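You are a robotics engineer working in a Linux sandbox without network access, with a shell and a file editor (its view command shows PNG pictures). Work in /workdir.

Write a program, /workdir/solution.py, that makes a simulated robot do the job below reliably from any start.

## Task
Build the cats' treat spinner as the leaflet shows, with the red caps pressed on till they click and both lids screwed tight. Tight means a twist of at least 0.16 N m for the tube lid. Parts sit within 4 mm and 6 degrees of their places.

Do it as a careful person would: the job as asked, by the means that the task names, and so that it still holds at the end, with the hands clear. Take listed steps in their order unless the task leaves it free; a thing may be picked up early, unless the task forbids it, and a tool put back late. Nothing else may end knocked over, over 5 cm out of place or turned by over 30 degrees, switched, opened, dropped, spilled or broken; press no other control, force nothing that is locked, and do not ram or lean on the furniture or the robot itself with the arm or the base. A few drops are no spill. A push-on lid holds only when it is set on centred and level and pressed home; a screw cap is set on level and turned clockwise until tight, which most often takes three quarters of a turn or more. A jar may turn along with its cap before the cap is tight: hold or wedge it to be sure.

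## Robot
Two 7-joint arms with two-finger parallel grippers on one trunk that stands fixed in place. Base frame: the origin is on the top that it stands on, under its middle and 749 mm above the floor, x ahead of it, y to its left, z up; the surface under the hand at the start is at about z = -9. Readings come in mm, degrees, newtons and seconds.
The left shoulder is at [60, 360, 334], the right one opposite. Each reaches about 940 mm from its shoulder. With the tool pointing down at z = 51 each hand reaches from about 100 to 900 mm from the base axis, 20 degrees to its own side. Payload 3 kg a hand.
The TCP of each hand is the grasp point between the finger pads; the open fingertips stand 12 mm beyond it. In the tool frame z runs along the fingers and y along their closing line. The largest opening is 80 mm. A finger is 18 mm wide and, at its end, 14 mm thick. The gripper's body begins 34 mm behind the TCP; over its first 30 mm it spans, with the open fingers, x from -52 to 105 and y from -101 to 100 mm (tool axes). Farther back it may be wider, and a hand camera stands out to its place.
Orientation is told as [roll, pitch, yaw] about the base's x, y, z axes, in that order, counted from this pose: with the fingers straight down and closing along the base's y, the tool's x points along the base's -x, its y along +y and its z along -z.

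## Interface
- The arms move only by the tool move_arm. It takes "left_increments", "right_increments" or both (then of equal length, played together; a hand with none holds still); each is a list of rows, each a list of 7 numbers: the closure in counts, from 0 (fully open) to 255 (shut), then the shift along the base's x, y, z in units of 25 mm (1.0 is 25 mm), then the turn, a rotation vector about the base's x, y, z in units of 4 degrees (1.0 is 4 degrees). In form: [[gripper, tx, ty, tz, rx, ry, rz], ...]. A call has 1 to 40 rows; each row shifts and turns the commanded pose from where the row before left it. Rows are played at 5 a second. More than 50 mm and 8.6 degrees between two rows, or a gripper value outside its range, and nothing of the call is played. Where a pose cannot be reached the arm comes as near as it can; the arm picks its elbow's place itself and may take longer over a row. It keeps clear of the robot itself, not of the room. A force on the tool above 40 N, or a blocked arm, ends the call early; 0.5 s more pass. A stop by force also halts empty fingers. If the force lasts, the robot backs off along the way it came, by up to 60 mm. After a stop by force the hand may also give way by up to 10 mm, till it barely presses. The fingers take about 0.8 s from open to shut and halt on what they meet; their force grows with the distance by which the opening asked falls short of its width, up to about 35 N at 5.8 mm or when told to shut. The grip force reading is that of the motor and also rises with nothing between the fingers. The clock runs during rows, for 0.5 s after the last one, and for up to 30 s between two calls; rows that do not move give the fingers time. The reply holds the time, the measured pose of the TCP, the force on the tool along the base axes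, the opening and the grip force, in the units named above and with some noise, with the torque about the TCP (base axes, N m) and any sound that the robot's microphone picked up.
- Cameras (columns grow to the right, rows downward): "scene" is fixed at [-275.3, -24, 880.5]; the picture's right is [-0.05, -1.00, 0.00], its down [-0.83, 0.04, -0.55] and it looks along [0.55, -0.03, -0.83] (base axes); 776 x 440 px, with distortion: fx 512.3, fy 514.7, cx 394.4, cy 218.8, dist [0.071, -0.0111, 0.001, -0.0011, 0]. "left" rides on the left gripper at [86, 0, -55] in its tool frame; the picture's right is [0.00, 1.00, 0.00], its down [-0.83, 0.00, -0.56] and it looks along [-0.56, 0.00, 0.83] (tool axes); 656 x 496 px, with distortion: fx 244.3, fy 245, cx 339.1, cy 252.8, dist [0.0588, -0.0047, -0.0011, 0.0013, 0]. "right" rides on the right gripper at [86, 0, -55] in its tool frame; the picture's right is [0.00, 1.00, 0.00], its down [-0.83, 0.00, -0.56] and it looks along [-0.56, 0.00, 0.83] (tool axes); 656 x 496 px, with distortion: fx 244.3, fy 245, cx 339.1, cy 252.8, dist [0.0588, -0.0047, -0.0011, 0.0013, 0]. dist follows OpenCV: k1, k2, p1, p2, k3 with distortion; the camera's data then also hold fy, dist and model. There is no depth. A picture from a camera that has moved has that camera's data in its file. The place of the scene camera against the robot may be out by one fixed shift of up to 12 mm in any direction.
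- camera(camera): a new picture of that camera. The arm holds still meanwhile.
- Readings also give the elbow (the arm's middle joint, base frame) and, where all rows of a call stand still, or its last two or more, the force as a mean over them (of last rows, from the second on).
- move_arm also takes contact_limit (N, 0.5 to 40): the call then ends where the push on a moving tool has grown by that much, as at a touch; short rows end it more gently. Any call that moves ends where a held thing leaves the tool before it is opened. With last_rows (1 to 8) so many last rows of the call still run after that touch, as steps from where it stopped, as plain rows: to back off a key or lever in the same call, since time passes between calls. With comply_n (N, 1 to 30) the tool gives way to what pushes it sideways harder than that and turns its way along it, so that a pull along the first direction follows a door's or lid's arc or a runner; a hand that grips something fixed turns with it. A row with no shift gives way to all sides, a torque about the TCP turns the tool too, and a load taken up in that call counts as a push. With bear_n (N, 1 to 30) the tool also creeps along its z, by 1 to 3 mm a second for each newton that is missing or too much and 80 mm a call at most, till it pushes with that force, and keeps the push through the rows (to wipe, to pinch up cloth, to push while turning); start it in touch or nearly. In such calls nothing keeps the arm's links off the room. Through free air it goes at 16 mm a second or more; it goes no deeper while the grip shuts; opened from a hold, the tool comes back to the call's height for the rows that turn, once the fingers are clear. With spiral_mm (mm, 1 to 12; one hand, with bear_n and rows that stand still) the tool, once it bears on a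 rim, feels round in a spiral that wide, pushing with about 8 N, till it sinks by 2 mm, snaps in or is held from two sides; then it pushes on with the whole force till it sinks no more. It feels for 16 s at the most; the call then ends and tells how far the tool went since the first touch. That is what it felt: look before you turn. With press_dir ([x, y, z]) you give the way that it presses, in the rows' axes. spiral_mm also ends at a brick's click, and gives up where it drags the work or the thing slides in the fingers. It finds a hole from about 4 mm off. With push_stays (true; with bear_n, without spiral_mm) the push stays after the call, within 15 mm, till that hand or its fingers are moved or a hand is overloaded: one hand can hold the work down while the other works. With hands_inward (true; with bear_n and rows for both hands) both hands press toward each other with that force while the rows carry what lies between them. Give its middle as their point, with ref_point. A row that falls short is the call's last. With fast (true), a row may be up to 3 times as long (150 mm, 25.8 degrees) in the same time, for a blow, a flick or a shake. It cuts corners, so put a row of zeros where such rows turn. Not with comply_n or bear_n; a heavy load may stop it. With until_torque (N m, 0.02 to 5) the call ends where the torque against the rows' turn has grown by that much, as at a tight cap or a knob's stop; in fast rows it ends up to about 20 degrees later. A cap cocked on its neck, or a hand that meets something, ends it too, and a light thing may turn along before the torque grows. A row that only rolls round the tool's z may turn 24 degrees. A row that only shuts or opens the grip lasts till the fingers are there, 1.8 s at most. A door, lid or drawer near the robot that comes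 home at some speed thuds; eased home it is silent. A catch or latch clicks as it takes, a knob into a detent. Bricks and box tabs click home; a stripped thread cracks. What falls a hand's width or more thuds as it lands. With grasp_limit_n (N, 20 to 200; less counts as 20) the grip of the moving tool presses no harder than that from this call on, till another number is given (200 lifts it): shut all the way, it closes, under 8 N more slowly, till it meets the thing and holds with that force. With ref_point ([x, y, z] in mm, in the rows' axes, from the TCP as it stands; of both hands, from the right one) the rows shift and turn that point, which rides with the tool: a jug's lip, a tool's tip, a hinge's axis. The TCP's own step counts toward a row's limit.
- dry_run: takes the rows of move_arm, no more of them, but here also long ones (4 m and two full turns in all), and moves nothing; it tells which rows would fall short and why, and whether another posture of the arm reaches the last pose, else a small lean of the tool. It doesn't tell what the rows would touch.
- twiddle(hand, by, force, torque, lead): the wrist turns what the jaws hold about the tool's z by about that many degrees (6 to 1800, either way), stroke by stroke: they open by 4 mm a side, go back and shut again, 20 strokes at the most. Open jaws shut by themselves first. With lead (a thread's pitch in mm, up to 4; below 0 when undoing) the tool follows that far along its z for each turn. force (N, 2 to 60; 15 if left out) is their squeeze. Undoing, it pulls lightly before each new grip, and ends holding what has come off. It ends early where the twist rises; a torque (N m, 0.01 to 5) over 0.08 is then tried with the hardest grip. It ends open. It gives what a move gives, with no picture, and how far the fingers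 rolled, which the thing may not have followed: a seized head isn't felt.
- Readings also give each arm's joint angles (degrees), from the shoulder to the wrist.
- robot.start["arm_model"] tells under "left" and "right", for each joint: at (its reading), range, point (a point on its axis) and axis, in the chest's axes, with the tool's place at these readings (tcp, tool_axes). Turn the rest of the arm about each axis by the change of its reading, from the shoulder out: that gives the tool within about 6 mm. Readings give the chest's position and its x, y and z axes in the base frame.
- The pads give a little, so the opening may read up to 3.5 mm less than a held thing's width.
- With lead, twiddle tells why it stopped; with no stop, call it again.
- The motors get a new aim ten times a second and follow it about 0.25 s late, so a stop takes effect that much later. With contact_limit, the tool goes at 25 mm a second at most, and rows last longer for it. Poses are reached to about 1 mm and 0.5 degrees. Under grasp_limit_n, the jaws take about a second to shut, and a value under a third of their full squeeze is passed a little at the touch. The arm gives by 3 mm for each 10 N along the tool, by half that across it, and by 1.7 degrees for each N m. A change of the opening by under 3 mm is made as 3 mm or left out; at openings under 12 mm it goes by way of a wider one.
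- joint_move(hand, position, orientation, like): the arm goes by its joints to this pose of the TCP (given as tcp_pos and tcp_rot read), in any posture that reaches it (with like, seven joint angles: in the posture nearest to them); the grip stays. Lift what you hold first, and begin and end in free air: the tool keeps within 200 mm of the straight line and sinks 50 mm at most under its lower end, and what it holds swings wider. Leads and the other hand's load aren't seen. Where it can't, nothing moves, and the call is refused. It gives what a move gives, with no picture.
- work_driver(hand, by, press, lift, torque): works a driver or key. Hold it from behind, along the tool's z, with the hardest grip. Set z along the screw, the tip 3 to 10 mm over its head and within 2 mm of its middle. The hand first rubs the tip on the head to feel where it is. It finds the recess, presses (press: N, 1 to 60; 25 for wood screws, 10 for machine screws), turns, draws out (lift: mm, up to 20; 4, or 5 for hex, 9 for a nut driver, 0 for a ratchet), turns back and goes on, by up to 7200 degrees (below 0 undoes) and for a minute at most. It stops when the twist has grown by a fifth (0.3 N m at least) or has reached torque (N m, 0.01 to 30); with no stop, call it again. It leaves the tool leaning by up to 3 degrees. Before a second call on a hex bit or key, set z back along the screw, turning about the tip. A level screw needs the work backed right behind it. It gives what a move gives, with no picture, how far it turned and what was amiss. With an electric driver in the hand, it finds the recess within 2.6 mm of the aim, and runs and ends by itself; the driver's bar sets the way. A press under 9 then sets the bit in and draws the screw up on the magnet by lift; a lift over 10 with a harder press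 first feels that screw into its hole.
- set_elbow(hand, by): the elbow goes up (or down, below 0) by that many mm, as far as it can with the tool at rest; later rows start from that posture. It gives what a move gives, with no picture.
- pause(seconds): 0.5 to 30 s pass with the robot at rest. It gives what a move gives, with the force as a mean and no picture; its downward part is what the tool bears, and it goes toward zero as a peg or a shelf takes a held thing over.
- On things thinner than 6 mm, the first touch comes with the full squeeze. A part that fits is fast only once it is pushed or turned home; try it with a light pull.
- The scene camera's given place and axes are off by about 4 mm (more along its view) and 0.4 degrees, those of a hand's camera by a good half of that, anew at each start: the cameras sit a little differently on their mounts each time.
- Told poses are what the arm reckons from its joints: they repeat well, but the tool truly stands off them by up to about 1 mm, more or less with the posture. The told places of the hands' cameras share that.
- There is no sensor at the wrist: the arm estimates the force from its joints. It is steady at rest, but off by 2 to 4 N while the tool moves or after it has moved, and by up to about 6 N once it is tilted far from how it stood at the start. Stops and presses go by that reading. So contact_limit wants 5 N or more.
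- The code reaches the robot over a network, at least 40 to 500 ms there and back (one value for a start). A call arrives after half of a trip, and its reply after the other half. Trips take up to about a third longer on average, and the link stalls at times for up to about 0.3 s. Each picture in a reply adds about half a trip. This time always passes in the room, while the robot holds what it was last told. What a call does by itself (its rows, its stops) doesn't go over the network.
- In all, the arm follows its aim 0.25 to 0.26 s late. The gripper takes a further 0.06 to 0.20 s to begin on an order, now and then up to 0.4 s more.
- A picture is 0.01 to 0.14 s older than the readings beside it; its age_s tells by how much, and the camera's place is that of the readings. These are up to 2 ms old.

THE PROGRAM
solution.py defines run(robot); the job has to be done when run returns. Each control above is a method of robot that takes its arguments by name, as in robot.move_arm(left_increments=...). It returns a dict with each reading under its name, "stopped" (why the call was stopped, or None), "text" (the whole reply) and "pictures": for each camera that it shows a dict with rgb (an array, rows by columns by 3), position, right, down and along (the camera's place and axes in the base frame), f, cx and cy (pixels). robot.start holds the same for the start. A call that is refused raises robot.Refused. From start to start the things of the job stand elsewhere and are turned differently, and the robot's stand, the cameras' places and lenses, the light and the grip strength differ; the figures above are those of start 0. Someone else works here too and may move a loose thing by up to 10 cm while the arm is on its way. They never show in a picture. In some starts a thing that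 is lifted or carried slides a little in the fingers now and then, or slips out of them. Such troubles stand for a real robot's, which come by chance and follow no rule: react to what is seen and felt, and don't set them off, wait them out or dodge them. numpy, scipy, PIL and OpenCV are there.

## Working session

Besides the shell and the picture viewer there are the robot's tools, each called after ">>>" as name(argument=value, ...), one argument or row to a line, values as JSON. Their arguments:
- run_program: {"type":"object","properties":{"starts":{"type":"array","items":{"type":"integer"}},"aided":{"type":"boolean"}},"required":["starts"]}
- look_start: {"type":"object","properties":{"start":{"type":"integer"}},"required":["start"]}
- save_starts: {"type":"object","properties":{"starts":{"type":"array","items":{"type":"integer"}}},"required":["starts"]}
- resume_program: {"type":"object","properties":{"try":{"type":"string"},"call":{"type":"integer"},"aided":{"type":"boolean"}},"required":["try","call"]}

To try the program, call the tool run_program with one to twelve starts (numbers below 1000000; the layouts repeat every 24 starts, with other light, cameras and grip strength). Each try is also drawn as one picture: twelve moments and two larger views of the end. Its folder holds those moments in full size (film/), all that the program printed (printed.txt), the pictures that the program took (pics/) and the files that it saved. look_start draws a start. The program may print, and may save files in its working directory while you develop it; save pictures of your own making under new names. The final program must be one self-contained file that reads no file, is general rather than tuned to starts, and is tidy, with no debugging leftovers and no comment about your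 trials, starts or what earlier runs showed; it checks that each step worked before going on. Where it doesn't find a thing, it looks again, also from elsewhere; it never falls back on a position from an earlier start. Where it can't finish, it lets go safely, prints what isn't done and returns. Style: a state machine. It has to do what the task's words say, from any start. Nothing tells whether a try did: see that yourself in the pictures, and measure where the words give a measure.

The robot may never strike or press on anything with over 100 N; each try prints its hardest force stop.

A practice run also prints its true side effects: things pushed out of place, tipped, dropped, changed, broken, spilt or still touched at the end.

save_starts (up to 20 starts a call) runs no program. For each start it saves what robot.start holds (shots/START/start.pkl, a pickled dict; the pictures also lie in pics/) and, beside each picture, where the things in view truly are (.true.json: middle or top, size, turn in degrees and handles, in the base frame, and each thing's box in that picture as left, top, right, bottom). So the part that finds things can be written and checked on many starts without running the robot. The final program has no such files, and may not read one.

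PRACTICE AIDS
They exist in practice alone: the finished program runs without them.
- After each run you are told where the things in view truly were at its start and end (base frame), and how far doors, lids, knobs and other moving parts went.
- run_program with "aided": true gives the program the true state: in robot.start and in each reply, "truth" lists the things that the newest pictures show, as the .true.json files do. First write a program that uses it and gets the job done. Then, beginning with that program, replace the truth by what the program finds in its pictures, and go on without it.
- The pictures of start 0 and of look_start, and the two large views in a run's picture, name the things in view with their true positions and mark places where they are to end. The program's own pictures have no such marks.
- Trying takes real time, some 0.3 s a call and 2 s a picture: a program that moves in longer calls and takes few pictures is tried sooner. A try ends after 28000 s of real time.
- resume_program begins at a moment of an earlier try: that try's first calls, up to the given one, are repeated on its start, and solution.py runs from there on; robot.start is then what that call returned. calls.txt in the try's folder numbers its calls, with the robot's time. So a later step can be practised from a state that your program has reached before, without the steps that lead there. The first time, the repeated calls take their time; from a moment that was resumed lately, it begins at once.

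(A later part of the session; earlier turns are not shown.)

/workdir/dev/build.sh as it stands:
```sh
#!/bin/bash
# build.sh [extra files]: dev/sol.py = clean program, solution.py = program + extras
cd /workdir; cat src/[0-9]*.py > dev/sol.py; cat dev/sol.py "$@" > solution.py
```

```bash
cd /workdir && dev/build.sh && wc solution.py && ls src && sed -n 1,330p solution.py
```

```text
  2160  12907 107812 solution.py
10_geometry.py
20_parts.py
30_arm.py
40_vision.py
50_finding.py
52_fallen.py
55_bench.py
60_hands.py
65_eyes.py
70_planning.py
80_job.py
"""Builds the cats' treat spinner: three uprights, two tubes, three caps, two lids.

Lengths are in mm, angles in degrees, poses are 4 x 4 matrices in the base frame.
"""
import copy
import itertools
from collections import namedtuple
from contextlib import suppress
from enum import Enum, auto

import cv2
import numpy as np
from numpy.linalg import inv, norm
from scipy import ndimage
from scipy.sparse.csgraph import dijkstra
from scipy.spatial.transform import Rotation

# ---------------------------------------------------------------- geometry

X, Y, Z = np.eye(3)

# A box, or a cylinder along its z; half holds the half sizes.
Solid = namedtuple("Solid", "pose half round")


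def first(entry):
    return entry[0]


def shift(offset):
    pose = np.eye(4)
    pose[:3, 3] = offset
    return pose


def turn(rotation_vector):
    pose = np.eye(4)
    pose[:3, :3] = cv2.Rodrigues(np.radians(np.asarray(rotation_vector, float)))[0]
    return pose


def turn_of(pose):
    return Rotation.from_matrix(pose[..., :3, :3]).as_rotvec(degrees=True)


def place_of(pose):
    return pose[..., :3, 3]


def yaw_of(pose):
    return np.degrees(np.arctan2(pose[1, 0], pose[0, 0]))


def angle_between(a, b):
    return np.degrees(np.arctan2(norm(np.cross(a, b)), np.dot(a, b)))


def near(a, b, distance, angle):
    return norm(place_of(a) - place_of(b)) < distance and norm(turn_of(inv(a) @ b)) < angle


def nearest_in_turn(poses, pose):
    return min(poses, key=lambda other: norm(turn_of(inv(other) @ pose)))


def apply(pose, points):
    """Points (n, 3) carried by one pose or by a stack of poses."""
    return points @ np.swapaxes(pose[..., :3, :3], -1, -2) + pose[..., None, :3, 3]


def steps_between(a, b):
    """Poses on the straight way from a up to, but without, b."""
    offset, rotation = place_of(b) - place_of(a), turn_of(inv(a) @ b)
    count = int(max(norm(offset) / 35, norm(rotation) / 15)) + 1
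    return [shift(offset * n / count) @ a @ turn(rotation * n / count) for n in range(count)]


def box(centre, size):
    return Solid(shift(centre), np.array(size) / 2, False)


def cylinder(centre, diameter, length, rotation=(0, 0, 0)):
    return Solid(shift(centre) @ turn(rotation), np.array([diameter, diameter, length]) / 2, True)


def placed(pose, solids):
    return [solid._replace(pose=pose @ solid.pose) for solid in solids]


def corners(solid):
    if solid.round:
        around = np.radians(np.arange(0, 360, 30))
        unit = [(np.cos(a), np.sin(a), z) for a in around for z in (-1, 1)]
    else:
        unit = list(itertools.product((-1, 1), repeat=3))
    return apply(solid.pose, np.array(unit) * solid.half)


def distance_to(solids, points):
    """Signed distance from each point to the nearest of the solids."""
    flat = points.reshape(-1, 3).T
    nearest = np.full(flat.shape[1], 1e4)
    for solid in solids:
        x, y, z = np.abs(solid.pose[:3, :3].T @ (flat - solid.pose[:3, 3:]))
        if solid.round:
            x, y = np.sqrt(x * x + y * y) - solid.half[0], -1e4
        else:
            x, y = x - solid.half[0], y - solid.half[1]
        z = z - solid.half[2]
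        outside = np.sqrt(np.maximum(x, 0) ** 2 + np.maximum(y, 0) ** 2 + np.maximum(z, 0) ** 2)
        inside = np.minimum(np.maximum(np.maximum(x, y), z), 0)
        nearest = np.minimum(nearest, outside + inside)
    return nearest.reshape(points.shape[:-1])


def hidden_by(solids, points, eye):
    """Which points have one of the solids between them and the eye."""
    hidden = np.zeros(len(points), bool)
    for solid in solids:
        to_solid = inv(solid.pose)
        start = apply(to_solid, points)
        ray = apply(to_solid, eye[None]) - start + 1e-9
        half = solid.half - 0.15
        one, other = (-half - start) / ray, (half - start) / ray
        enter, leave = np.minimum(one, other), np.maximum(one, other)
        if solid.round:
            a = np.sum(ray[:, :2] ** 2, 1)
            b = np.sum(ray[:, :2] * start[:, :2], 1)
            c = np.sum(start[:, :2] ** 2, 1) - half[0] ** 2
            root = np.sqrt(np.maximum(b * b - a * c, 0))
            enter[:, 0], leave[:, 0] = (-b - root) / a, (-b + root) / a
        hidden |= np.maximum(enter.max(1), 0) < np.minimum(leave.min(1), 1)
    return hidden


# ---------------------------------------------------------------- the parts

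# Points on a shape's edges, each with its direction and the two faces that meet there.
# A smooth edge shows only where it is the outline.
Edges = namedtuple("Edges", "points along face_a face_b smooth")

# A part's frame is at its middle, with the axes that it has in the finished spinner:
# x along the board and z up. The frames of board and leaflet lie on the table.
Shape = namedtuple("Shape", "solids edges")

MORTISE_PITCH = 78
BOARD_TOP = 27


def line_edge(start, end, face_a, face_b, smooth=False):
    start, end = np.array(start, float), np.array(end, float)
    length = norm(end - start)
    along = (end - start) / length
    return [(start + along * at, along, face_a, face_b, smooth)
            for at in np.linspace(1.5, length - 1.5, int(2.2 * np.sqrt(length)))]


def ring_edge(centre, radius, flat_face, outward=1):
    """A level circle between a flat face and a wall (outward 0: a painted circle)."""
    radials = [turn(a * Z)[:3, 0] for a in np.linspace(0, 360, int(12 * np.sqrt(radius)), endpoint=False)]
    return [(np.add(centre, radius * r), np.cross(Z, r), flat_face, outward * r if outward else flat_face, False)
            for r in radials]


def solid_edges(solid):
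    half, found = solid.half, []
    if solid.round:
        found = ring_edge(half * Z, half[0], Z) + ring_edge(-half * Z, half[0], -Z)
        for angle in range(0, 360, 6):
            before, radial, after = (turn((angle + d) * Z)[:3, 0] for d in (-3, 0, 3))
            found += line_edge(half * (radial - Z), half * (radial + Z), before, after, True)
    else:
        for along, a, b in ((X, Y, Z), (Y, Z, X), (Z, X, Y)):
            for face_a, face_b in itertools.product((a, -a), (b, -b)):
                middle = face_a + face_b
                found += line_edge(half * (middle - along), half * (middle + along), face_a, face_b)
    axes = solid.pose[:3, :3]
    return [(axes @ p + place_of(solid.pose), axes @ t, axes @ a, axes @ b, s) for p, t, a, b, s in found]


def bundle(edge_points):
    return Edges(*map(np.array, zip(*edge_points)))


def shape(solids, more_edges=()):
    """A shape from its solids, without the seams where they join."""
    found = [edge for solid in solids for edge in solid_edges(solid)]
    edges = bundle(found)
    sharp = ~edges.smooth[:, None]
    free = np.minimum(distance_to(solids, edges.points + 0.6 * edges.face_a - 0.3 * edges.face_b * sharp),
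                      distance_to(solids, edges.points + 0.6 * edges.face_b - 0.3 * edges.face_a * sharp)) > 0
    return Shape(solids, bundle(list(itertools.compress(found, free)) + list(more_edges)))


def joined(posed_shapes):
    """One shape from several, each given with its pose."""
    solids, edges = [], []
    for pose, (own_solids, (points, *directions, smooth)) in posed_shapes:
        solids += placed(pose, own_solids)
        edges.append((apply(pose, points), *(vectors @ pose[:3, :3].T for vectors in directions), smooth))
    return Shape(solids, Edges(*map(np.concatenate, zip(*edges))))


def socket_rim(centre, face):
    """The rim of a hole that takes the end of an upright."""
    half, found = np.array([8.3, 20.3, 0]), []
    for across, along in ((X, Y), (-X, Y), (Y, X), (-Y, X)):
        found += line_edge(centre + half * (across - along), centre + half * (across + along), face, face)
    return found


def finger_edges():
    """The lines that the hand's camera sees on its wide open fingers, in the tool frame."""
    strokes = [[(8.75, 40, 9.3), (8.75, 49.35, 9.3), (8.75, 49.35, -5.7)],
               [(8.75, 48.5, -5.7), (-8.75, 48.5, -5.7), (-8.75, 40, -5.7)],
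               [(8.75, 54.5, 9.3), (8.75, 54.5, -5.7)],
               [(8.75, 56, -6.2), (8.75, 67, -21.8), (8.75, 67, -31)],
               [(8.75, 52.7, -23), (8.75, 52.7, -31)]]
    for stroke, side in itertools.product(strokes, (-1, 1)):
        points = np.array(stroke) * (1, side, 1)
        for start, end in zip(points, points[1:]):
            yield from line_edge(start, end, X, X)


FINGERS = Shape([], bundle(finger_edges()))
LID_DOTS = np.array([12.7 * turn(angle * Z)[:3, 0] + 8 * Z for angle in (0, 120, 240)])
LID_DOT_RADIUS = 6

LEAFLET_SHEET = Solid(turn(63 * X) @ shift(148 * Y), np.array([210, 148, 1]), False)

SHAPES = {
    "leaflet": shape([LEAFLET_SHEET]),
    "board": shape([box((0, 0, BOARD_TOP / 2), (249.2, 149.2, BOARD_TOP))]
                   + [box((0, y, BOARD_TOP + 2.8), (245.4, 7.4, 5.6)) for y in (-69, 69)],
                   [edge for n in (-1, 0, 1) for edge in socket_rim((n * MORTISE_PITCH, 0, BOARD_TOP), Z)]),
    "upright": shape([box((0, 0, -13.9), (15.6, 39.4, 106.8))]
                     + [box((0, y, 53.4), (15.6, 14.8, 27.8)) for y in (-12.3, 12.3)]),
    "tube": shape([cylinder((0, 0, -6.6), 44, 81.8), cylinder((0, 0, 40.9), 39.4, 13.2)]
                  + [cylinder((side * x, 0, 12.5), diameter, length, 90 * Y) for side in (-1, 1)
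                     for x, diameter, length in ((26, 13, 10), (34.5, 8, 7))],
                  ring_edge(47.5 * Z, 18, Z, -1)),
    "cap": shape([box((0, 0, 0), (22.2, 46.2, 16.6))], socket_rim(-8.3 * Z, -Z)),
    "lid": Shape([cylinder((0, 0, 0), 47.4, 16), cylinder((0, 0, -6), 51.6, 4)],
                 bundle(ring_edge(8 * Z, 23.7, Z) + ring_edge(-8 * Z, 25.9, -Z) + ring_edge(-8 * Z, 20.6, -Z, -1)
                        + [edge for dot in LID_DOTS for edge in ring_edge(dot, LID_DOT_RADIUS, Z, 0)])),
}


def corners_of(kind, pose):
    return np.vstack([corners(solid) for solid in placed(pose, SHAPES[kind].solids)])


def heights_of(kind, pose):
    return corners_of(kind, pose)[:, 2]


def detail(kind, region):
    solids, edges = SHAPES[kind]
    return Shape(solids, Edges(*(column[distance_to(region, edges.points) < 0] for column in edges)))


DETAILS = {"tube": detail("tube", [box((x, 0, 12), (20, 30, 30)) for x in (-33, 33)]),
           "upright": detail("upright", [box((0, 0, 50), (30, 11, 32))]),
           "lid": detail("lid", [cylinder(8 * Z, 40, 2)])}


# ---------------------------------------------------------------- the robot's shape and reach

# Link length, offset and twist of the seven joints (modified Denavit-Hartenberg).
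LINKS = [(0, 333, 0), (0, 0, -90), (0, 316, 90), (82.5, 0, 90),
         (-82.5, 384, -90), (0, 0, 90), (88, 0, 90)]
LINK_POSES = [turn(twist * X) @ shift((length, 0, offset)) for length, offset, twist in LINKS]
FLANGE_TO_TOOL = shift(207 * Z) @ turn(135 * Z)
TOOL_DOWN = turn(180 * Y)
JOINT_SLACK = 3
MOST_LEAN_BACK = 53
SIDES = ("left", "right")
OTHER = dict(zip(SIDES, SIDES[::-1]))

# Balls that fill the links: link (from 0), x, y, z, radius.
ARM_BALLS = np.array([
    (0, 0, -75, 0, 60), (0, 0, -20, 0, 64), (0, 0, -20, -70, 62), (0, 0, 0, -125, 62),
    (0, 0, 0, -180, 62), (1, 0, 0, 25, 62), (1, 0, 0, 75, 60), (1, 0, -65, 25, 62),
    (1, 0, -125, 0, 60), (1, 0, -175, 0, 60), (2, 0, 0, -95, 60), (2, 30, 10, -45, 58),
    (2, 82, 20, 0, 56), (2, 82, 60, 0, 54), (3, 0, 0, 20, 56), (3, 0, 0, 60, 54),
    (3, -45, 35, 20, 56), (3, -82, 70, 0, 58), (3, -82, 115, 0, 58), (4, 0, 0, -215, 58),
    (4, 0, 40, -170, 48), (4, 0, 75, -125, 36), (4, 0, 88, -85, 34), (4, 0, 88, -45, 40),
    (4, 0, 80, 0, 52), (4, 0, 35, 0, 52), (5, 0, 0, 5, 52), (5, 45, 10, 0, 50),
    (5, 88, 38, 0, 48), (5, 88, -10, 0, 48), (6, 0, 0, 45, 46), (6, 0, 0, 75, 46),
    (6, 35, 35, 82, 28), (6, 55, 55, 84, 24)], float)
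BALL_LINK = ARM_BALLS[:, 0].astype(int)

# Balls that fill the gripper's body, the plug on its back and the camera, in the tool frame.
HAND_BALLS = np.array(
    [(0, y, -52, 20) for y in np.linspace(-86, 86, 11)]
    + [(0, y, -80, 26) for y in np.linspace(-79, 79, 7)]
    + [(-41, y, z, 13) for y in (-12, 12) for z in (-51, -70)]
    + [(93, 0, -65, 22), (72, 0, -85, 11), (52, 0, -100, 11)], float)

HAND_BULK = [box((30, 0, -72), (175, 212, 82)), box((0, 0, -10), (24, 136, 46))]

MAST = [cylinder((0, 0, 20), 114, 60), cylinder((0, 0, 62), 84, 40), box((-28, 0, 90), (190, 58, 26)),
        cylinder((-85, 0, 95), 76, 40), cylinder((-92, 0, 590), 42, 1000, (0, -10, 0)),
        box((-160, 0, 950), (280, 200, 250))]
FEET = [solid for y in (-360, 360) for solid in (
    cylinder((55, y, 70), 160, 140), box((-45, y, 50), (105, 185, 100)), box((28, y, -20), (255, 190, 40)))]
ROBOT_BODY = MAST + FEET

# The robot itself keeps its arms out of this space round their feet, and about this far apart.
ROUND_FEET = [solid for y in (-360, 360) for solid in (
    cylinder((55, y, 70), 220, 200), box((-60, y, 40), (130, 238, 170)), box((28, y, -20), (255, 190, 40)))]
ARMS_APART = 36
TRUNK_APART = 15


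def finger_balls(opening):
    one = [(x, y, z, 3) for x in (-6, 6) for y in (3, 11.5) for z in (9, -3)]
    one += [(0, 12, -13, 10), (0, 16, -26, 12)]
    return np.array([(x, side * (opening / 2 + y), z, r) for side in (-1, 1) for x, y, z, r in one])


def hand_in_view(opening):
    """The parts of the hand that its own camera sees, in the tool frame."""
    one = [(7.3, 2, (17.5, 14.6, 15)), (15, -10, (21, 14, 9)), (19.5, -25, (21, 15, 22))]
    return ([box((0, side * (opening / 2 + y), z), size) for side in (-1, 1) for y, z, size in one]
            + [box((0, y, -65), (40, 44, 60)) for y in range(-84, 85, 42)])


def spin(radians):
    """A stack of turns about z."""
```

```bash
cd /workdir && sed -n 330,900p solution.py
```

```text
    """A stack of turns about z."""
    pose = np.tile(np.eye(4), np.shape(radians) + (1, 1))
    pose[..., 0, 0] = pose[..., 1, 1] = np.cos(radians)
    pose[..., 1, 0] = np.sin(radians)
    pose[..., 0, 1] = -pose[..., 1, 0]
    return pose


class Arm:
    """Kinematics of one arm. A posture is seven joint angles as the readings give them."""

    ZERO = np.array([0, 0, 0, 0, 0, 180, 45])

    def __init__(self, side, start):
        model = start["arm_model"][side]
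        self.side = side
        mirror = -1 if side == "left" else 1
        self.sense = np.array([mirror, 1, mirror, -1, mirror, -1, mirror])
        self.low, self.high = np.array(model["range"]).T
        self.low[1] = -MOST_LEAN_BACK
        self.base = shift(np.add(start["chest position"], model["point"][0]) - LINKS[0][1] * Z)

    def frames(self, postures):
        joints = spin(np.radians(np.atleast_2d(postures) * self.sense + self.ZERO))
        frame, frames = self.base, []
        for index, link in enumerate(LINK_POSES):
            frame = frame @ link @ joints[:, index]
            frames.append(frame)
        return np.stack(frames + [frame @ FLANGE_TO_TOOL], 1)

    def tool(self, posture):
        return self.frames(posture)[0, 7]

    def slack(self, postures):
        """How far each joint is from the nearer end of its range."""
        return np.minimum(postures - self.low, self.high - postures)

    def postures_for(self, tool):
        """The postures that reach a pose, with the last joint as the free parameter."""
        q7 = np.radians(np.tile(np.arange(-160, 161), 2))
        wrist = tool @ inv(FLANGE_TO_TOOL) @ spin(-q7) @ inv(LINK_POSES[6])
        shoulder = apply(inv(wrist), place_of(self.base @ LINK_POSES[0])[None])[:, 0]
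        upper, fore = complex(-82.5, -316), complex(-82.5, 384)
        cosine = (abs(upper) ** 2 + abs(fore) ** 2 - np.sum(shoulder ** 2, 1)) / (2 * abs(upper * fore))
        q4 = np.arccos(np.clip(cosine, -1, 1)) + np.angle(upper) - np.angle(fore)
        span = upper * np.exp(-1j * q4) - fore
        sine = shoulder[:, 2] / span.real
        q5 = np.arcsin(np.clip(sine, -1, 1))
        q5[len(q5) // 2:] = np.pi - q5[len(q5) // 2:]
        q6 = np.arctan2(span.imag, span.real * np.cos(q5)) - np.arctan2(shoulder[:, 1], shoulder[:, 0])
        rest = wrist @ inv(LINK_POSES[3] @ spin(q4) @ LINK_POSES[4] @ spin(q5) @ LINK_POSES[5] @ spin(q6))
        q1 = np.arctan2(rest[:, 1, 2], rest[:, 0, 2])
        q2 = np.arccos(np.clip(rest[:, 2, 2], -1, 1))
        q3 = np.arctan2(rest[:, 2, 1], -rest[:, 2, 0])
        real = (np.abs(cosine) < 1) & (np.abs(sine) < 1)
        joints = np.degrees(np.stack([q1, q2, q3, q4, q5, q6, q7], 1)[real])
        joints = np.vstack([joints, joints * [1, -1, 1, 1, 1, 1, 1] + [180, 0, 180, 0, 0, 0, 0]])
        postures = ((joints - self.ZERO) * self.sense - self.low) % 360 + self.low
        postures = postures[self.slack(postures).min(1) > JOINT_SLACK]
        travel = np.cumsum(np.abs(np.diff(postures, axis=0, prepend=postures[:1])).max(1))
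        return postures[np.unique(travel // 9, return_index=True)[1]]

    def jacobian(self, frames):
        """Tool motion per radian of each joint, with 300 mm counted as one radian."""
        axes = frames[:, :7, :3, 2] * self.sense[:, None]
        levers = place_of(frames[:, 7:]) - place_of(frames[:, :7])
        return np.swapaxes(np.concatenate([np.cross(axes, levers) / 300, axes], 2), 1, 2)

    def follow(self, postures, tool):
        """Where the postures go if the tool moves to a near pose, and which of them get there."""
        for _ in range(4):
            frames = self.frames(postures)
            error = np.hstack([(place_of(tool) - place_of(frames[:, 7])) / 300,
                               np.radians(turn_of(tool @ inv(frames[:, 7])))])
            jacobian = self.jacobian(frames)
            transposed = np.swapaxes(jacobian, 1, 2)
            step = transposed @ np.linalg.solve(jacobian @ transposed + 1e-3 * np.eye(6), error[..., None])
            postures = postures + np.degrees(step[..., 0])
        return postures, norm(error, axis=1) < 0.003

    def dexterity(self, postures):
        return np.linalg.svd(self.jacobian(self.frames(postures)), compute_uv=False)[:, -1]

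    def balls(self, postures):
        """The middles of the balls of the links, and the tool's poses."""
        frames = self.frames(postures)
        links = frames[:, BALL_LINK]
        return np.einsum("nbij,bj->nbi", links[..., :3, :3], ARM_BALLS[:, 1:4]) + place_of(links), frames[:, 7]


class Room:
    """What one arm has to keep clear of, and its ways through that."""

    def __init__(self, arm, solids, other_balls, opening, load=None):
        self.arm, self.other_balls, self.way_gap = arm, other_balls, 25
        self.solids = solids + MAST + ROUND_FEET
        self.tip_balls = finger_balls(opening)
        if load is not None:
            self.tip_balls = np.vstack([self.tip_balls, load])

    def tip_gap(self, tools):
        balls = self.tip_balls
        return (distance_to(self.solids, apply(tools, balls[:, :3])) - balls[:, 3]).min(-1)

    def hand_gap(self, tools):
        return (distance_to(self.solids, apply(tools, HAND_BALLS[:, :3])) - HAND_BALLS[:, 3]).min(-1)

    def arm_gap(self, postures):
        """The least gap between the links and the room, the other arm or the arm's own trunk."""
        def between(a, a_radii, b, b_radii):
            square = np.sum(a * a, -1)[..., None] + np.sum(b * b, -1)[..., None, :]
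            square = square - 2 * a @ np.swapaxes(b, -1, -2)
            return (np.sqrt(np.abs(square)) - a_radii[:, None] - b_radii).min((-1, -2))

        links, tools = self.arm.balls(postures)
        radii, moving, trunk, wrist = ARM_BALLS[:, 4], BALL_LINK > 1, BALL_LINK <= 1, BALL_LINK >= 4
        on_tool = np.vstack([HAND_BALLS, self.tip_balls])
        whole = np.concatenate([links, apply(tools, on_tool[:, :3])], 1)
        whole_radii = np.concatenate([radii, on_tool[:, 3]])
        end = np.concatenate([wrist, np.ones(len(on_tool), bool)])
        return np.min([(distance_to(self.solids, links[:, moving]) - radii[moving]).min(1),
                       between(whole, whole_radii, self.other_balls, radii) - ARMS_APART,
                       between(whole[:, end], whole_radii[end], links[:, trunk], radii[trunk]) - TRUNK_APART], 0)

    def gap(self, postures):
        tools = self.arm.frames(postures)[:, 7]
        return np.min([self.tip_gap(tools), self.hand_gap(tools), self.arm_gap(postures)], 0)

    def postures_along(self, tools):
        """Postures for the first of these poses that can go straight on through the rest.

        Gives them with their costs, the cheapest first.
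        """
        nothing = np.zeros((0, 7)), np.zeros(0)
        tools = np.array([step for a, b in zip(tools, tools[1:]) for step in steps_between(a, b)]
                         + [tools[-1]])
        tip, hand = self.tip_gap(tools).min(), self.hand_gap(tools).min()
        if tip < 0.5 or hand < 1.5:
            return nothing
        postures = self.arm.postures_for(tools[-1])
        cost = np.zeros(len(postures))
        for tool in tools[::-1]:
            if not len(postures):
                return nothing
            postures, reached = self.arm.follow(postures, tool)
            slack, gap = self.arm.slack(postures), self.arm_gap(postures)
            dexterity = self.arm.dexterity(postures)
            cost = np.maximum(cost, 4 * np.exp(-slack / 9).sum(1) + 5 * np.exp(-np.maximum(gap, 0) / 18)
                              + 5 * np.exp(-dexterity / 0.09) + 0.6 * (postures[:, 2] / 100) ** 2)
            keep = reached & (slack.min(1) > JOINT_SLACK) & (gap > 8) & (dexterity > 0.05)
            postures, cost = postures[keep], cost[keep]
        order = np.argsort(cost)
        return postures[order], cost[order] + 2 * np.exp(-hand / 10)

    def way(self, start, goal, random):
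        """Postures that lead from start to goal with clear straight legs between them, or None."""
        ends = np.array([start, goal])
        end_gaps = self.gap(ends)

        def clear(a, b):
            postures = np.linspace(a, b, int(np.abs(b - a).max() / 1.5) + 2)
            from_ends = np.abs(postures[:, None] - ends).max(2)
            wanted = np.minimum(self.way_gap, (end_gaps - 3 + 0.4 * from_ends).min(1))
            return bool(np.all(self.gap(postures) > wanted))

        nodes, tested = ends, {}
        for spread in (0, 8, 15, 25, 25, 40, 40, 60, 90):
            if spread:
                more = start + random.uniform(-0.2, 1.2, (90, 1)).clip(0, 1) * (goal - start)
                more = np.clip(more + random.normal(0, spread, more.shape),
                               self.arm.low + 8, self.arm.high - 8)
                nodes = np.vstack([nodes, more[self.gap(more) > self.way_gap + 15][:35]])
            tips = place_of(self.arm.frames(nodes)[:, 7])
            length = norm(nodes[:, None] - nodes, axis=2) + norm(tips[:, None] - tips, axis=2) / 4 + 20
            for _ in range(80):
                for (a, b), is_clear in tested.items():
                    if not is_clear:
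                        length[a, b] = length[b, a] = np.inf
                total, before = dijkstra(length, indices=1, return_predecessors=True)
                if np.isinf(total[0]):
                    break
                chain = [0]
                while chain[-1] != 1:
                    leg = (chain[-1], before[chain[-1]])
                    if leg not in tested:
                        tested[leg] = clear(*nodes[list(leg)])
                    if not tested[leg]:
                        break
                    chain.append(leg[1])
                else:
                    return nodes[chain]
        return None


# ---------------------------------------------------------------- pictures

# Brightness and two colour differences, weighted so that shadows count for little.
CONTRAST = np.array([[0.2, 0.2, 0.2], [1, -1, 0], [0, 1, -1]], np.float32)

# The range of hue and the least saturation.
COLOURS = {"pale wood": (27.5, 42, 0.33), "orange": (12, 27.5, 0.4), "red": (-20, 12, 0.42),
           "teal": (155, 192, 0.3), "warm": (-20, 70, 0.05), "cool": (130, 250, 0.06)}


def sample(image, pixels):
    """The image's values at an (n, m, 2) array of pixel positions."""
    return cv2.remap(image, pixels.astype(np.float32), None, cv2.INTER_LINEAR)


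class View:
    """A picture with its camera. The camera's frame has x to the right, y down and z ahead."""

    def __init__(self, picture):
        self.rgb = np.asarray(picture["rgb"], np.float32)
        self.pose = shift(picture["position"])
        left, _, right = np.linalg.svd(np.transpose([picture[axis] for axis in ("right", "down", "along")]))
        self.pose[:3, :3] = left @ right
        self.focal = np.array([picture["f"], picture.get("fy", picture["f"])])
        self.centre = np.array([picture["cx"], picture["cy"]])
        self.distortion = np.array(picture.get("dist", np.zeros(5)), float)
        self.usable = np.zeros(self.rgb.shape[:2], np.uint8)
        self.usable[3:-3, 3:-3] = 1
        self.masks = {}

    def project(self, points):
        local = (points - place_of(self.pose)) @ self.pose[:3, :3]
        depth = np.maximum(local[..., 2], 0.4 * np.hypot(local[..., 0], local[..., 1]) + 1e-6)
        x, y = local[..., 0] / depth, local[..., 1] / depth
        k1, k2, p1, p2, k3 = self.distortion
        r2 = x * x + y * y
        gain = 1 + r2 * (k1 + r2 * (k2 + r2 * k3))
        return np.stack([x * gain + 2 * p1 * x * y + p2 * (r2 + 2 * x * x),
                         y * gain + 2 * p2 * x * y + p1 * (r2 + 2 * y * y)], -1) * self.focal + self.centre

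    def shows(self, points):
        return sample(self.usable, self.project(points)[None])[0] > 0

    def without(self, solids):
        """This view with what these solids cover marked as not usable."""
        view = copy.copy(self)
        view.usable = self.usable.copy()
        for solid in solids:
            hull = cv2.convexHull(np.rint(self.project(corners(solid))).astype(np.int32))
            cv2.fillConvexPoly(view.usable, hull, 0)
            cv2.polylines(view.usable, [hull], True, 0, 3)
        return view

    def balance(self, table_points):
        """Takes the colour cast out, so that the table top comes out grey."""
        colours = sample(self.rgb, self.project(table_points)[None])[0][self.shows(table_points)] + 1
        greyish = colours[(colours.min(1) > 0.72 * colours.max(1)) & (colours.max(1) < 250)]
        if len(greyish) > 30:
            self.rgb = self.rgb / np.median(greyish / greyish.mean(1, keepdims=True), 0)

    def mask(self, colour):
        """Where the picture has that colour. White is a level; bright is whiter than what is round it."""
        if colour not in self.masks:
            smooth = cv2.GaussianBlur(self.rgb, (0, 0), 1.5 if colour in ("warm", "cool") else 0.6)
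            hue, saturation, value = cv2.split(cv2.cvtColor(smooth, cv2.COLOR_RGB2HSV))
            if colour == "white":
                mask = np.log(smooth[..., 0] + 20) - 5 - saturation * (value > 60)
            elif colour == "bright":
                level, patch = np.uint8(np.clip(100 * self.mask("white") + 180, 0, 255)), np.ones((13, 13))
                around = np.maximum(cv2.medianBlur(level, 121), cv2.morphologyEx(level, cv2.MORPH_OPEN, patch))
                mask = np.clip((np.float32(level) - around) / 12 - 0.5, 0, 1) * (saturation < 0.2)
                mask = cv2.morphologyEx(mask, cv2.MORPH_CLOSE, patch)
            else:
                low, high, least = COLOURS[colour]
                mask = np.float32(((hue - low) % 360 < high - low) & (saturation > least))
            self.masks[colour] = mask
        return self.masks[colour]

    def edges_seen(self, outline, pose, others=()):
        """The points and directions, in the base frame, of those edges that this view shows."""
        edges, eye = outline.edges, place_of(inv(pose) @ self.pose)
        rays = eye - edges.points
        rays /= norm(rays, axis=1, keepdims=True)
        a, b = np.sum(rays * edges.face_a, 1), np.sum(rays * edges.face_b, 1)
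        index = np.flatnonzero((a * b <= 0) | (~edges.smooth & (np.minimum(a, b) > 0.15)))
        index = index[~hidden_by(outline.solids, edges.points[index], eye)]
        points, along = apply(pose, edges.points[index]), edges.along[index] @ pose[:3, :3].T
        if not len(points):
            return points, along
        keep = self.shows(points) & ~hidden_by(others, points, place_of(self.pose))
        return points[keep], along[keep]

    def normals(self, points, along):
        tangents = self.project(points + 0.1 * along) - self.project(points)
        return tangents[:, ::-1] * (1, -1) / (norm(tangents, axis=1, keepdims=True) + 1e-9)

    def edge_strength(self, pixels, normals, offsets):
        """The contrast across each edge point, at these offsets along its normal."""
< truncated lines 293-303 >
...-------------------------------------------------------------- fitting shapes to edges

# agreement is the share of the edge points that lie on an edge in the pictures.
Fit = namedtuple("Fit", "pose agreement count")


def nudge(frame, step):
    """The motion by a shift and a turn (six numbers) along and about the axes of a frame."""
    return frame @ shift(step[:3]) @ turn(step[3:]) @ inv(frame)


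def edge_slopes(view, points, normals, frame):
    """By how many pixels each edge point moves along its normal for each kind of nudge."""
    pixels = view.project(points)
    return np.transpose([np.sum((view.project(apply(nudge(frame, 0.05 * step), points)) - pixels) * normals, 1)
                         for step in np.eye(6)]) / 0.05


def fit_edges(views, outline, pose, frame, leeway, others=(), reaches=(4, 3, 2, 1.5, 1.5)):
    """Moves a shape onto the edges nearest to it, by about leeway (six numbers, in a frame) at most."""
    leeway, total = np.array(leeway, float), np.zeros(6)
    for reach in reaches:
        slopes, misses, weights, aligned = [], [], [], []
        for view in views:
            points, along = view.edges_seen(outline, nudge(frame, total * leeway) @ pose, others)
            if len(points) < 5:
                continue
            normals, offsets = view.normals(points, along), np.arange(-2 * reach, 2 * reach + 0.1, 0.5)
            pixels = view.project(points)
            strength, brightness = view.edge_strength(pixels, normals, offsets)
            is_peak = (strength[:, 1:-1] >= strength[:, :-2]) & (strength[:, 1:-1] > strength[:, 2:])
            merit = np.tanh(strength / brightness / 0.25) * np.exp(-0.5 * (offsets / reach) ** 2)
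            rows, best = np.arange(len(points)), np.argmax(merit[:, 1:-1] * is_peak, 1)
            before, peak, after = (strength[rows, best + n] for n in range(3))
            between = (after - before) / np.maximum(2 * peak - before - after, 1e-6) / 4
            misses.append(offsets[best + 1] + between.clip(-0.5, 0.5))
            weights.append(is_peak[rows, best] * np.tanh(peak / brightness[rows, best] / 0.08) ** 2)
            slopes.append(edge_slopes(view, points, normals, frame) * leeway)
            lengthwise, _ = view.edge_strength(pixels, normals[:, ::-1] * (1, -1), np.array([-1., 0, 1]))
            aligned.append(peak > 2 * lengthwise.mean(1))
        if not slopes:
            return Fit(pose, 0, 0)
        slopes, misses, weights, aligned = map(np.concatenate, (slopes, misses, weights, aligned))
        step = np.zeros(6)
        for tolerance in reach * np.array([1, 0.6, 0.4, 0.4]):
            trust = weights / (1 + ((misses - slopes @ step) / tolerance) ** 2) ** 2
            step = np.linalg.solve(slopes.T * trust @ slopes + np.eye(6), slopes.T * trust @ misses - total)
        total += step
    on_edge = (np.abs(misses - slopes @ step) < 1) & (weights > 0.12) & aligned
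    return Fit(nudge(frame, total * leeway) @ pose, on_edge.mean(), len(misses))


def seek_edges(views, outline, pose, frame, leeway, others=()):
    """Like fit_edges, but first tries poses all over the leeway for the one that lies on most edges."""
    leeway = np.array(leeway, float)
    steps = np.random.default_rng(0).uniform(-1, 1, (6000, 6))
    steps[::2] *= 0.4
    merit, count = np.zeros(len(steps)), 0
    for view in views:
        points, along = view.edges_seen(outline, pose, others)
        if len(points) < 5:
            continue
        normals, offsets = view.normals(points, along), np.arange(-45, 45.1, 0.5)
        strength, brightness = view.edge_strength(view.project(points), normals, offsets)
        strength = cv2.dilate(np.tanh(strength / brightness / 0.15), np.ones((1, 3)))
        strength = cv2.GaussianBlur(strength, (9, 1), 1.5)
        moves = (steps * leeway) @ edge_slopes(view, points, normals, frame).T
        columns = np.rint(2 * (moves - offsets[0])).astype(int).clip(0, len(offsets) - 1)
        merit += strength[np.arange(len(points)), columns].sum(1)
        count += len(points)
    best = np.argsort(0.01 * count * norm(steps, axis=1) - merit)[:3]
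    fits = [fit_edges(views, outline, nudge(frame, step * leeway * (leeway >= 1)) @ pose, frame, leeway, others)
            for step in [np.zeros(6), *steps[best]]]
    return max(fits, key=lambda fit: fit.agreement + 0.02 * (fit is fits[0]))


# ---------------------------------------------------------------- finding things on the table

WHOLE_TABLE = np.array([(-250, -1000), (950, 700)])
TABLE_MIDDLE = np.array([400, -150, 0])

# How each thing lies on the table, from the spot under its middle.
LIES = {"board": np.eye(4), "leaflet": np.eye(4), "upright": shift(8 * Z) @ turn(90 * Y),
        "tube": shift(47.5 * Z), "cap": shift(8.5 * Z), "lid": shift(8 * Z)}


def grid(low, high, cell, height=0):
    x, y = np.meshgrid(*(np.arange(a, b + cell / 2, cell) for a, b in zip(low, high)), indexing="ij")
    return np.stack([x, y, np.full(x.shape, height)], -1)


def pattern(kind, lie):
    """Points that should show a thing's colour, and points that should not."""
    if kind == "leaflet":
        points = grid((-235, -160), (235, 175), 10).reshape(-1, 3)
        points = points[np.isin(points[:, 1], (-160, -130, -10, 130, 170))]
        inside = np.all(np.abs(points) < LEAFLET_SHEET.half, 1)
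        return apply(LEAFLET_SHEET.pose, points[inside]), apply(LEAFLET_SHEET.pose, points[~inside])
    solids = placed(lie, SHAPES[kind].solids)
    extent = corners_of(kind, lie).max(0)
    top = BOARD_TOP if kind == "board" else extent[2]
    points = np.vstack([grid(-extent[:2] - 10, extent[:2] + 10, 1.5, height).reshape(-1, 3)
                        for height in np.arange(round(top) - 1, 0, -40)])
    distance = distance_to(solids, points)
    inside, outside = distance < 0, (distance > 3) & (distance < 10)
    if kind == "lid" and lie[2, 2] > 0:
        dotted = norm(points[:, None, :2] - LID_DOTS[:, :2], axis=2).min(1) < LID_DOT_RADIUS
        return points[inside & ~dotted], np.vstack([points[dotted], points[outside][::7]])
    return points[inside], points[outside]


class TopView:
    """Maps of an area from above, at any height, as the mean of what several views show there."""

    def __init__(self, views, table, low, high, cell):
        self.views, self.cell, self.spots, self.layers = views, cell, grid(low, high, cell, table), {}

    def layer(self, colour, height):
        if (colour, height) not in self.layers:
            total, count = 0, 0.05
            for view in self.views:
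                pixels = view.project(self.spots + height * Z)
                usable = np.float32(sample(view.usable, pixels))
                total, count = total + usable * sample(view.mask(colour), pixels), count + usable
            self.layers[colour, height] = total / count
        return self.layers[colour, height]

    def match(self, colour, inside, outside, yaw):
        """For each spot, how much more of the colour the one set of points shows than the other."""
        points = apply(turn(yaw * Z), np.vstack([inside, outside]))
        weights = np.repeat([1 / len(inside), -1 / len(outside)], [len(inside), len(outside)])
        cells, heights = np.rint(points[:, :2] / self.cell).astype(int), np.rint(points[:, 2])
        reach, score = np.abs(cells).max(0), 0
        for height in np.unique(heights):
            kernel = np.zeros(2 * reach + 1, np.float32)
            np.add.at(kernel, tuple((cells + reach)[heights == height].T), weights[heights == height])
            score += cv2.filter2D(self.layer(colour, height), -1, kernel, borderType=cv2.BORDER_CONSTANT)
        return score

    def candidates(self, kind, colour, lie, others, count):
        """The best matching poses of a thing in that lie and outside the others, with their scores."""
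        inside, outside = pattern(kind, lie)
        yaws = {"leaflet": range(-150, -10, 4), "board": range(0, 180, 4), "lid": range(0, 120, 15),
                "upright": range(0, 360, 9)}.get(kind, range(0, 180, 15))
        best, best_yaw = np.zeros(self.spots.shape[:2]), np.zeros(self.spots.shape[:2])
        for yaw in yaws:
            score = self.match(colour, inside, outside, yaw)
            best_yaw[score > best] = yaw
            best = np.maximum(best, score)
        likely = best > 0.25
        best[likely] *= distance_to(others, self.spots[likely] + 8 * Z) > 5
        for _ in range(count):
            cell = np.unravel_index(np.argmax(best), best.shape)
            if best[cell] <= 0.25:
                break
            yield best[cell], shift(self.spots[cell]) @ turn(best_yaw[cell] * Z) @ lie
            best[norm(self.spots - self.spots[cell], axis=2) < (40 if kind == "upright" else 26)] = 0

    def wall(self):
        """Bearing and distance of the line where the table gives way to the darker, bluish wall."""
        seen = np.any([sample(view.usable, view.project(self.spots)) for view in self.views], 0)
        seen &= self.layer("warm", 0) < 0.1

        def rise(colour, strips, width):
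            total, count = (np.convolve(np.bincount(strips, weights, 400), np.ones(width))
                            for weights in (self.layer(colour, 0)[seen], None))
            mean, enough = total / (count + 1e-6), np.tanh(count / width / 60)
            return ((np.roll(mean, -width) - mean) * np.roll(enough, -width) * enough)[70:220]

        lines = []
        for bearing in range(-30, 75):
            strips = (self.spots[seen] @ turn(bearing * Z)[:3, 0] / 5).clip(0).astype(int)
            score = rise("cool", strips, 10) - 2 * rise("white", strips, 2)
            lines.append((score.max(), bearing, 5 * (71 + score.argmax())))
        return max(lines)[1:] if max(lines)[0] > 0.25 else None


def right_way_round(views, kind, pose, others, trust=0):
    """A pose, turned to where the views show the upright's slot, the tube's pins or the lid's dots.

    trust is the lead in agreement that the pose as it stands is given.
    """
    if kind not in DETAILS:
        return pose
    turns = [180 * X] if kind == "upright" else [angle * Z for angle in range(-88, 90, 8) if angle]
    leeway = (0.1, 0.1, 0.1, 0.01, 0.01, 0.01 if kind == "upright" else 8)
    fits = [fit_edges(views, DETAILS[kind], pose @ turn(by), pose, leeway, others, (3, 2, 1))
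            for by in [0 * X] + turns]
    return max(fits, key=lambda fit: (fit.agreement - 0.3 + trust * (fit is fits[0])) * fit.count ** 0.3).pose


def settle(views, kind, pose, others):
    """Fits a thing that lies on the table near this pose, in each of the views that show it best."""
    outline, frame, fits = SHAPES[kind], shift(place_of(pose)), []
    leeway = (8, 8, 14, 0.01, 0.01, 4) if kind == "board" else (6, 6, 0.5, 0.01, 0.01, 9)
    shown = [len(view.edges_seen(outline, pose, others)[0]) / norm(place_of(view.pose) - place_of(pose))
             for view in views]
    for index in np.argsort(shown)[-5 if kind == "board" else -3:]:
        if shown[index] >= 0.6 * max(shown):
            found = seek_edges([views[index]], outline, pose, frame, leeway, others).pose
            found = right_way_round([views[index]], kind, found, others)
            fits.append(fit_edges([views[index]], outline, found, frame, np.divide(leeway, 3), others))
    typical = max(fits, key=lambda fit: sum(abs(fit.pose[:3, 0] @ other.pose[:3, 0])
                                            + fit.pose[:3, 2] @ other.pose[:3, 2] for other in fits))
    place = np.median([place_of(fit.pose) for fit in fits], 0)
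    return Fit(shift(place - place_of(typical.pose)) @ typical.pose,
               np.median([fit.agreement for fit in fits]), typical.count)


# ---------------------------------------------------------------- finding a part that lies anyhow

# Changes of pose that leave the space with a part's colour about as it is.
LOOKALIKES = {"upright": [np.eye(4)], "tube": [np.eye(4), turn(180 * X)],
              "cap": [turn(angle * Y) for angle in range(0, 360, 90)],
              "lid": [shift(rise * Z) @ turn(angle * X) for rise in (0, 16) for angle in (0, 180)]}


def coloured_points(kind):
    """Points of a part that show its colour from every side; for the lid, a ring on its bright face."""
    if kind == "lid":
        return bundle(ring_edge(8 * Z, 22, Z)).points
    points = np.random.default_rng(0).uniform(-1, 1, (400, 3)) * np.abs(SHAPES[kind].edges.points).max(0)
    return points[distance_to(SHAPES[kind].solids, points) < 0]


def colour_share(views, colour, points, others):
    """For each point, the share of the views with a free sight of it that show the colour there."""
    shown, seen = [], []
    for view in views:
        pixels = view.project(points.reshape(-1, *points.shape[-2:]))
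        seen.append(sample(view.usable, pixels).reshape(points.shape[:-1]) > 0)
        shown.append(sample(view.mask(colour), pixels).reshape(points.shape[:-1]) * seen[-1])
    likely = np.sum(shown, 0) > 0.9
    for view, in_sight in zip(views, seen):
        in_sight[likely] &= ~hidden_by(others, points[likely], place_of(view.pose))
    return np.sum(np.multiply(shown, seen), 0) / (np.sum(seen, 0) + 0.7)


def coloured_spots(views, colour, table, others, barred):
    """The spots on the table, or on what stands on it, that most look like something of that colour."""
    points = np.array([grid(*WHOLE_TABLE, 7, table + height) for height in (14, 28, 42, 70, 100, 130, 148, 162)])
    share = colour_share(views, colour, points, others) ** 2
    merit = ndimage.gaussian_filter(share, (0, 1.5, 1.5)) - 2 * ndimage.gaussian_filter(share, (0, 12, 12))
    points, merit = points[merit > 0.03], merit[merit > 0.03]
    distance = distance_to(others, points)
    merit *= (distance > 0) * (distance_to(barred, points) > 12) * np.clip(2 - distance / 35, 0, 1)
    while merit.any():
        close = norm(points - points[merit.argmax()], axis=1) < 75
        yield np.average(points[close], 0, merit[close] ** 3)
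        merit[close] = 0


def poses_in_colour(views, kind, colour, spot, others):
    """Some different poses near a spot in which a part best fills the space that shows its colour."""
    random, inside = np.random.default_rng(0), coloured_points(kind)
    cell = norm(inside, axis=1).max() / 20 + 0.6
    points = spot + cell * np.moveaxis(np.mgrid[-30:30, -30:30, -30:30], 0, -1)
    share = colour_share(views, colour, points, others) ** 3
    merit = ndimage.gaussian_filter(share, 0.6) + (distance_to(others, points).clip(-8, -2) + 2) / 4

    def score(poses):
        cells = (apply(poses, inside) - points[0, 0, 0]) / cell
        return ndimage.map_coordinates(merit, cells.T, order=1).mean(0)

    poses = np.tile(np.eye(4), (60, 1, 1))
    poses[:, :3, :3] = Rotation.from_quat(random.normal(size=(len(poses), 4))).as_matrix()
    weights = merit.ravel().clip(0) ** 3 + 1e-12
    poses[:, :3, 3] = random.choice(points.reshape(-1, 3), len(poses), p=weights / weights.sum())
    for spread in np.geomspace(10, 1, 250):
```

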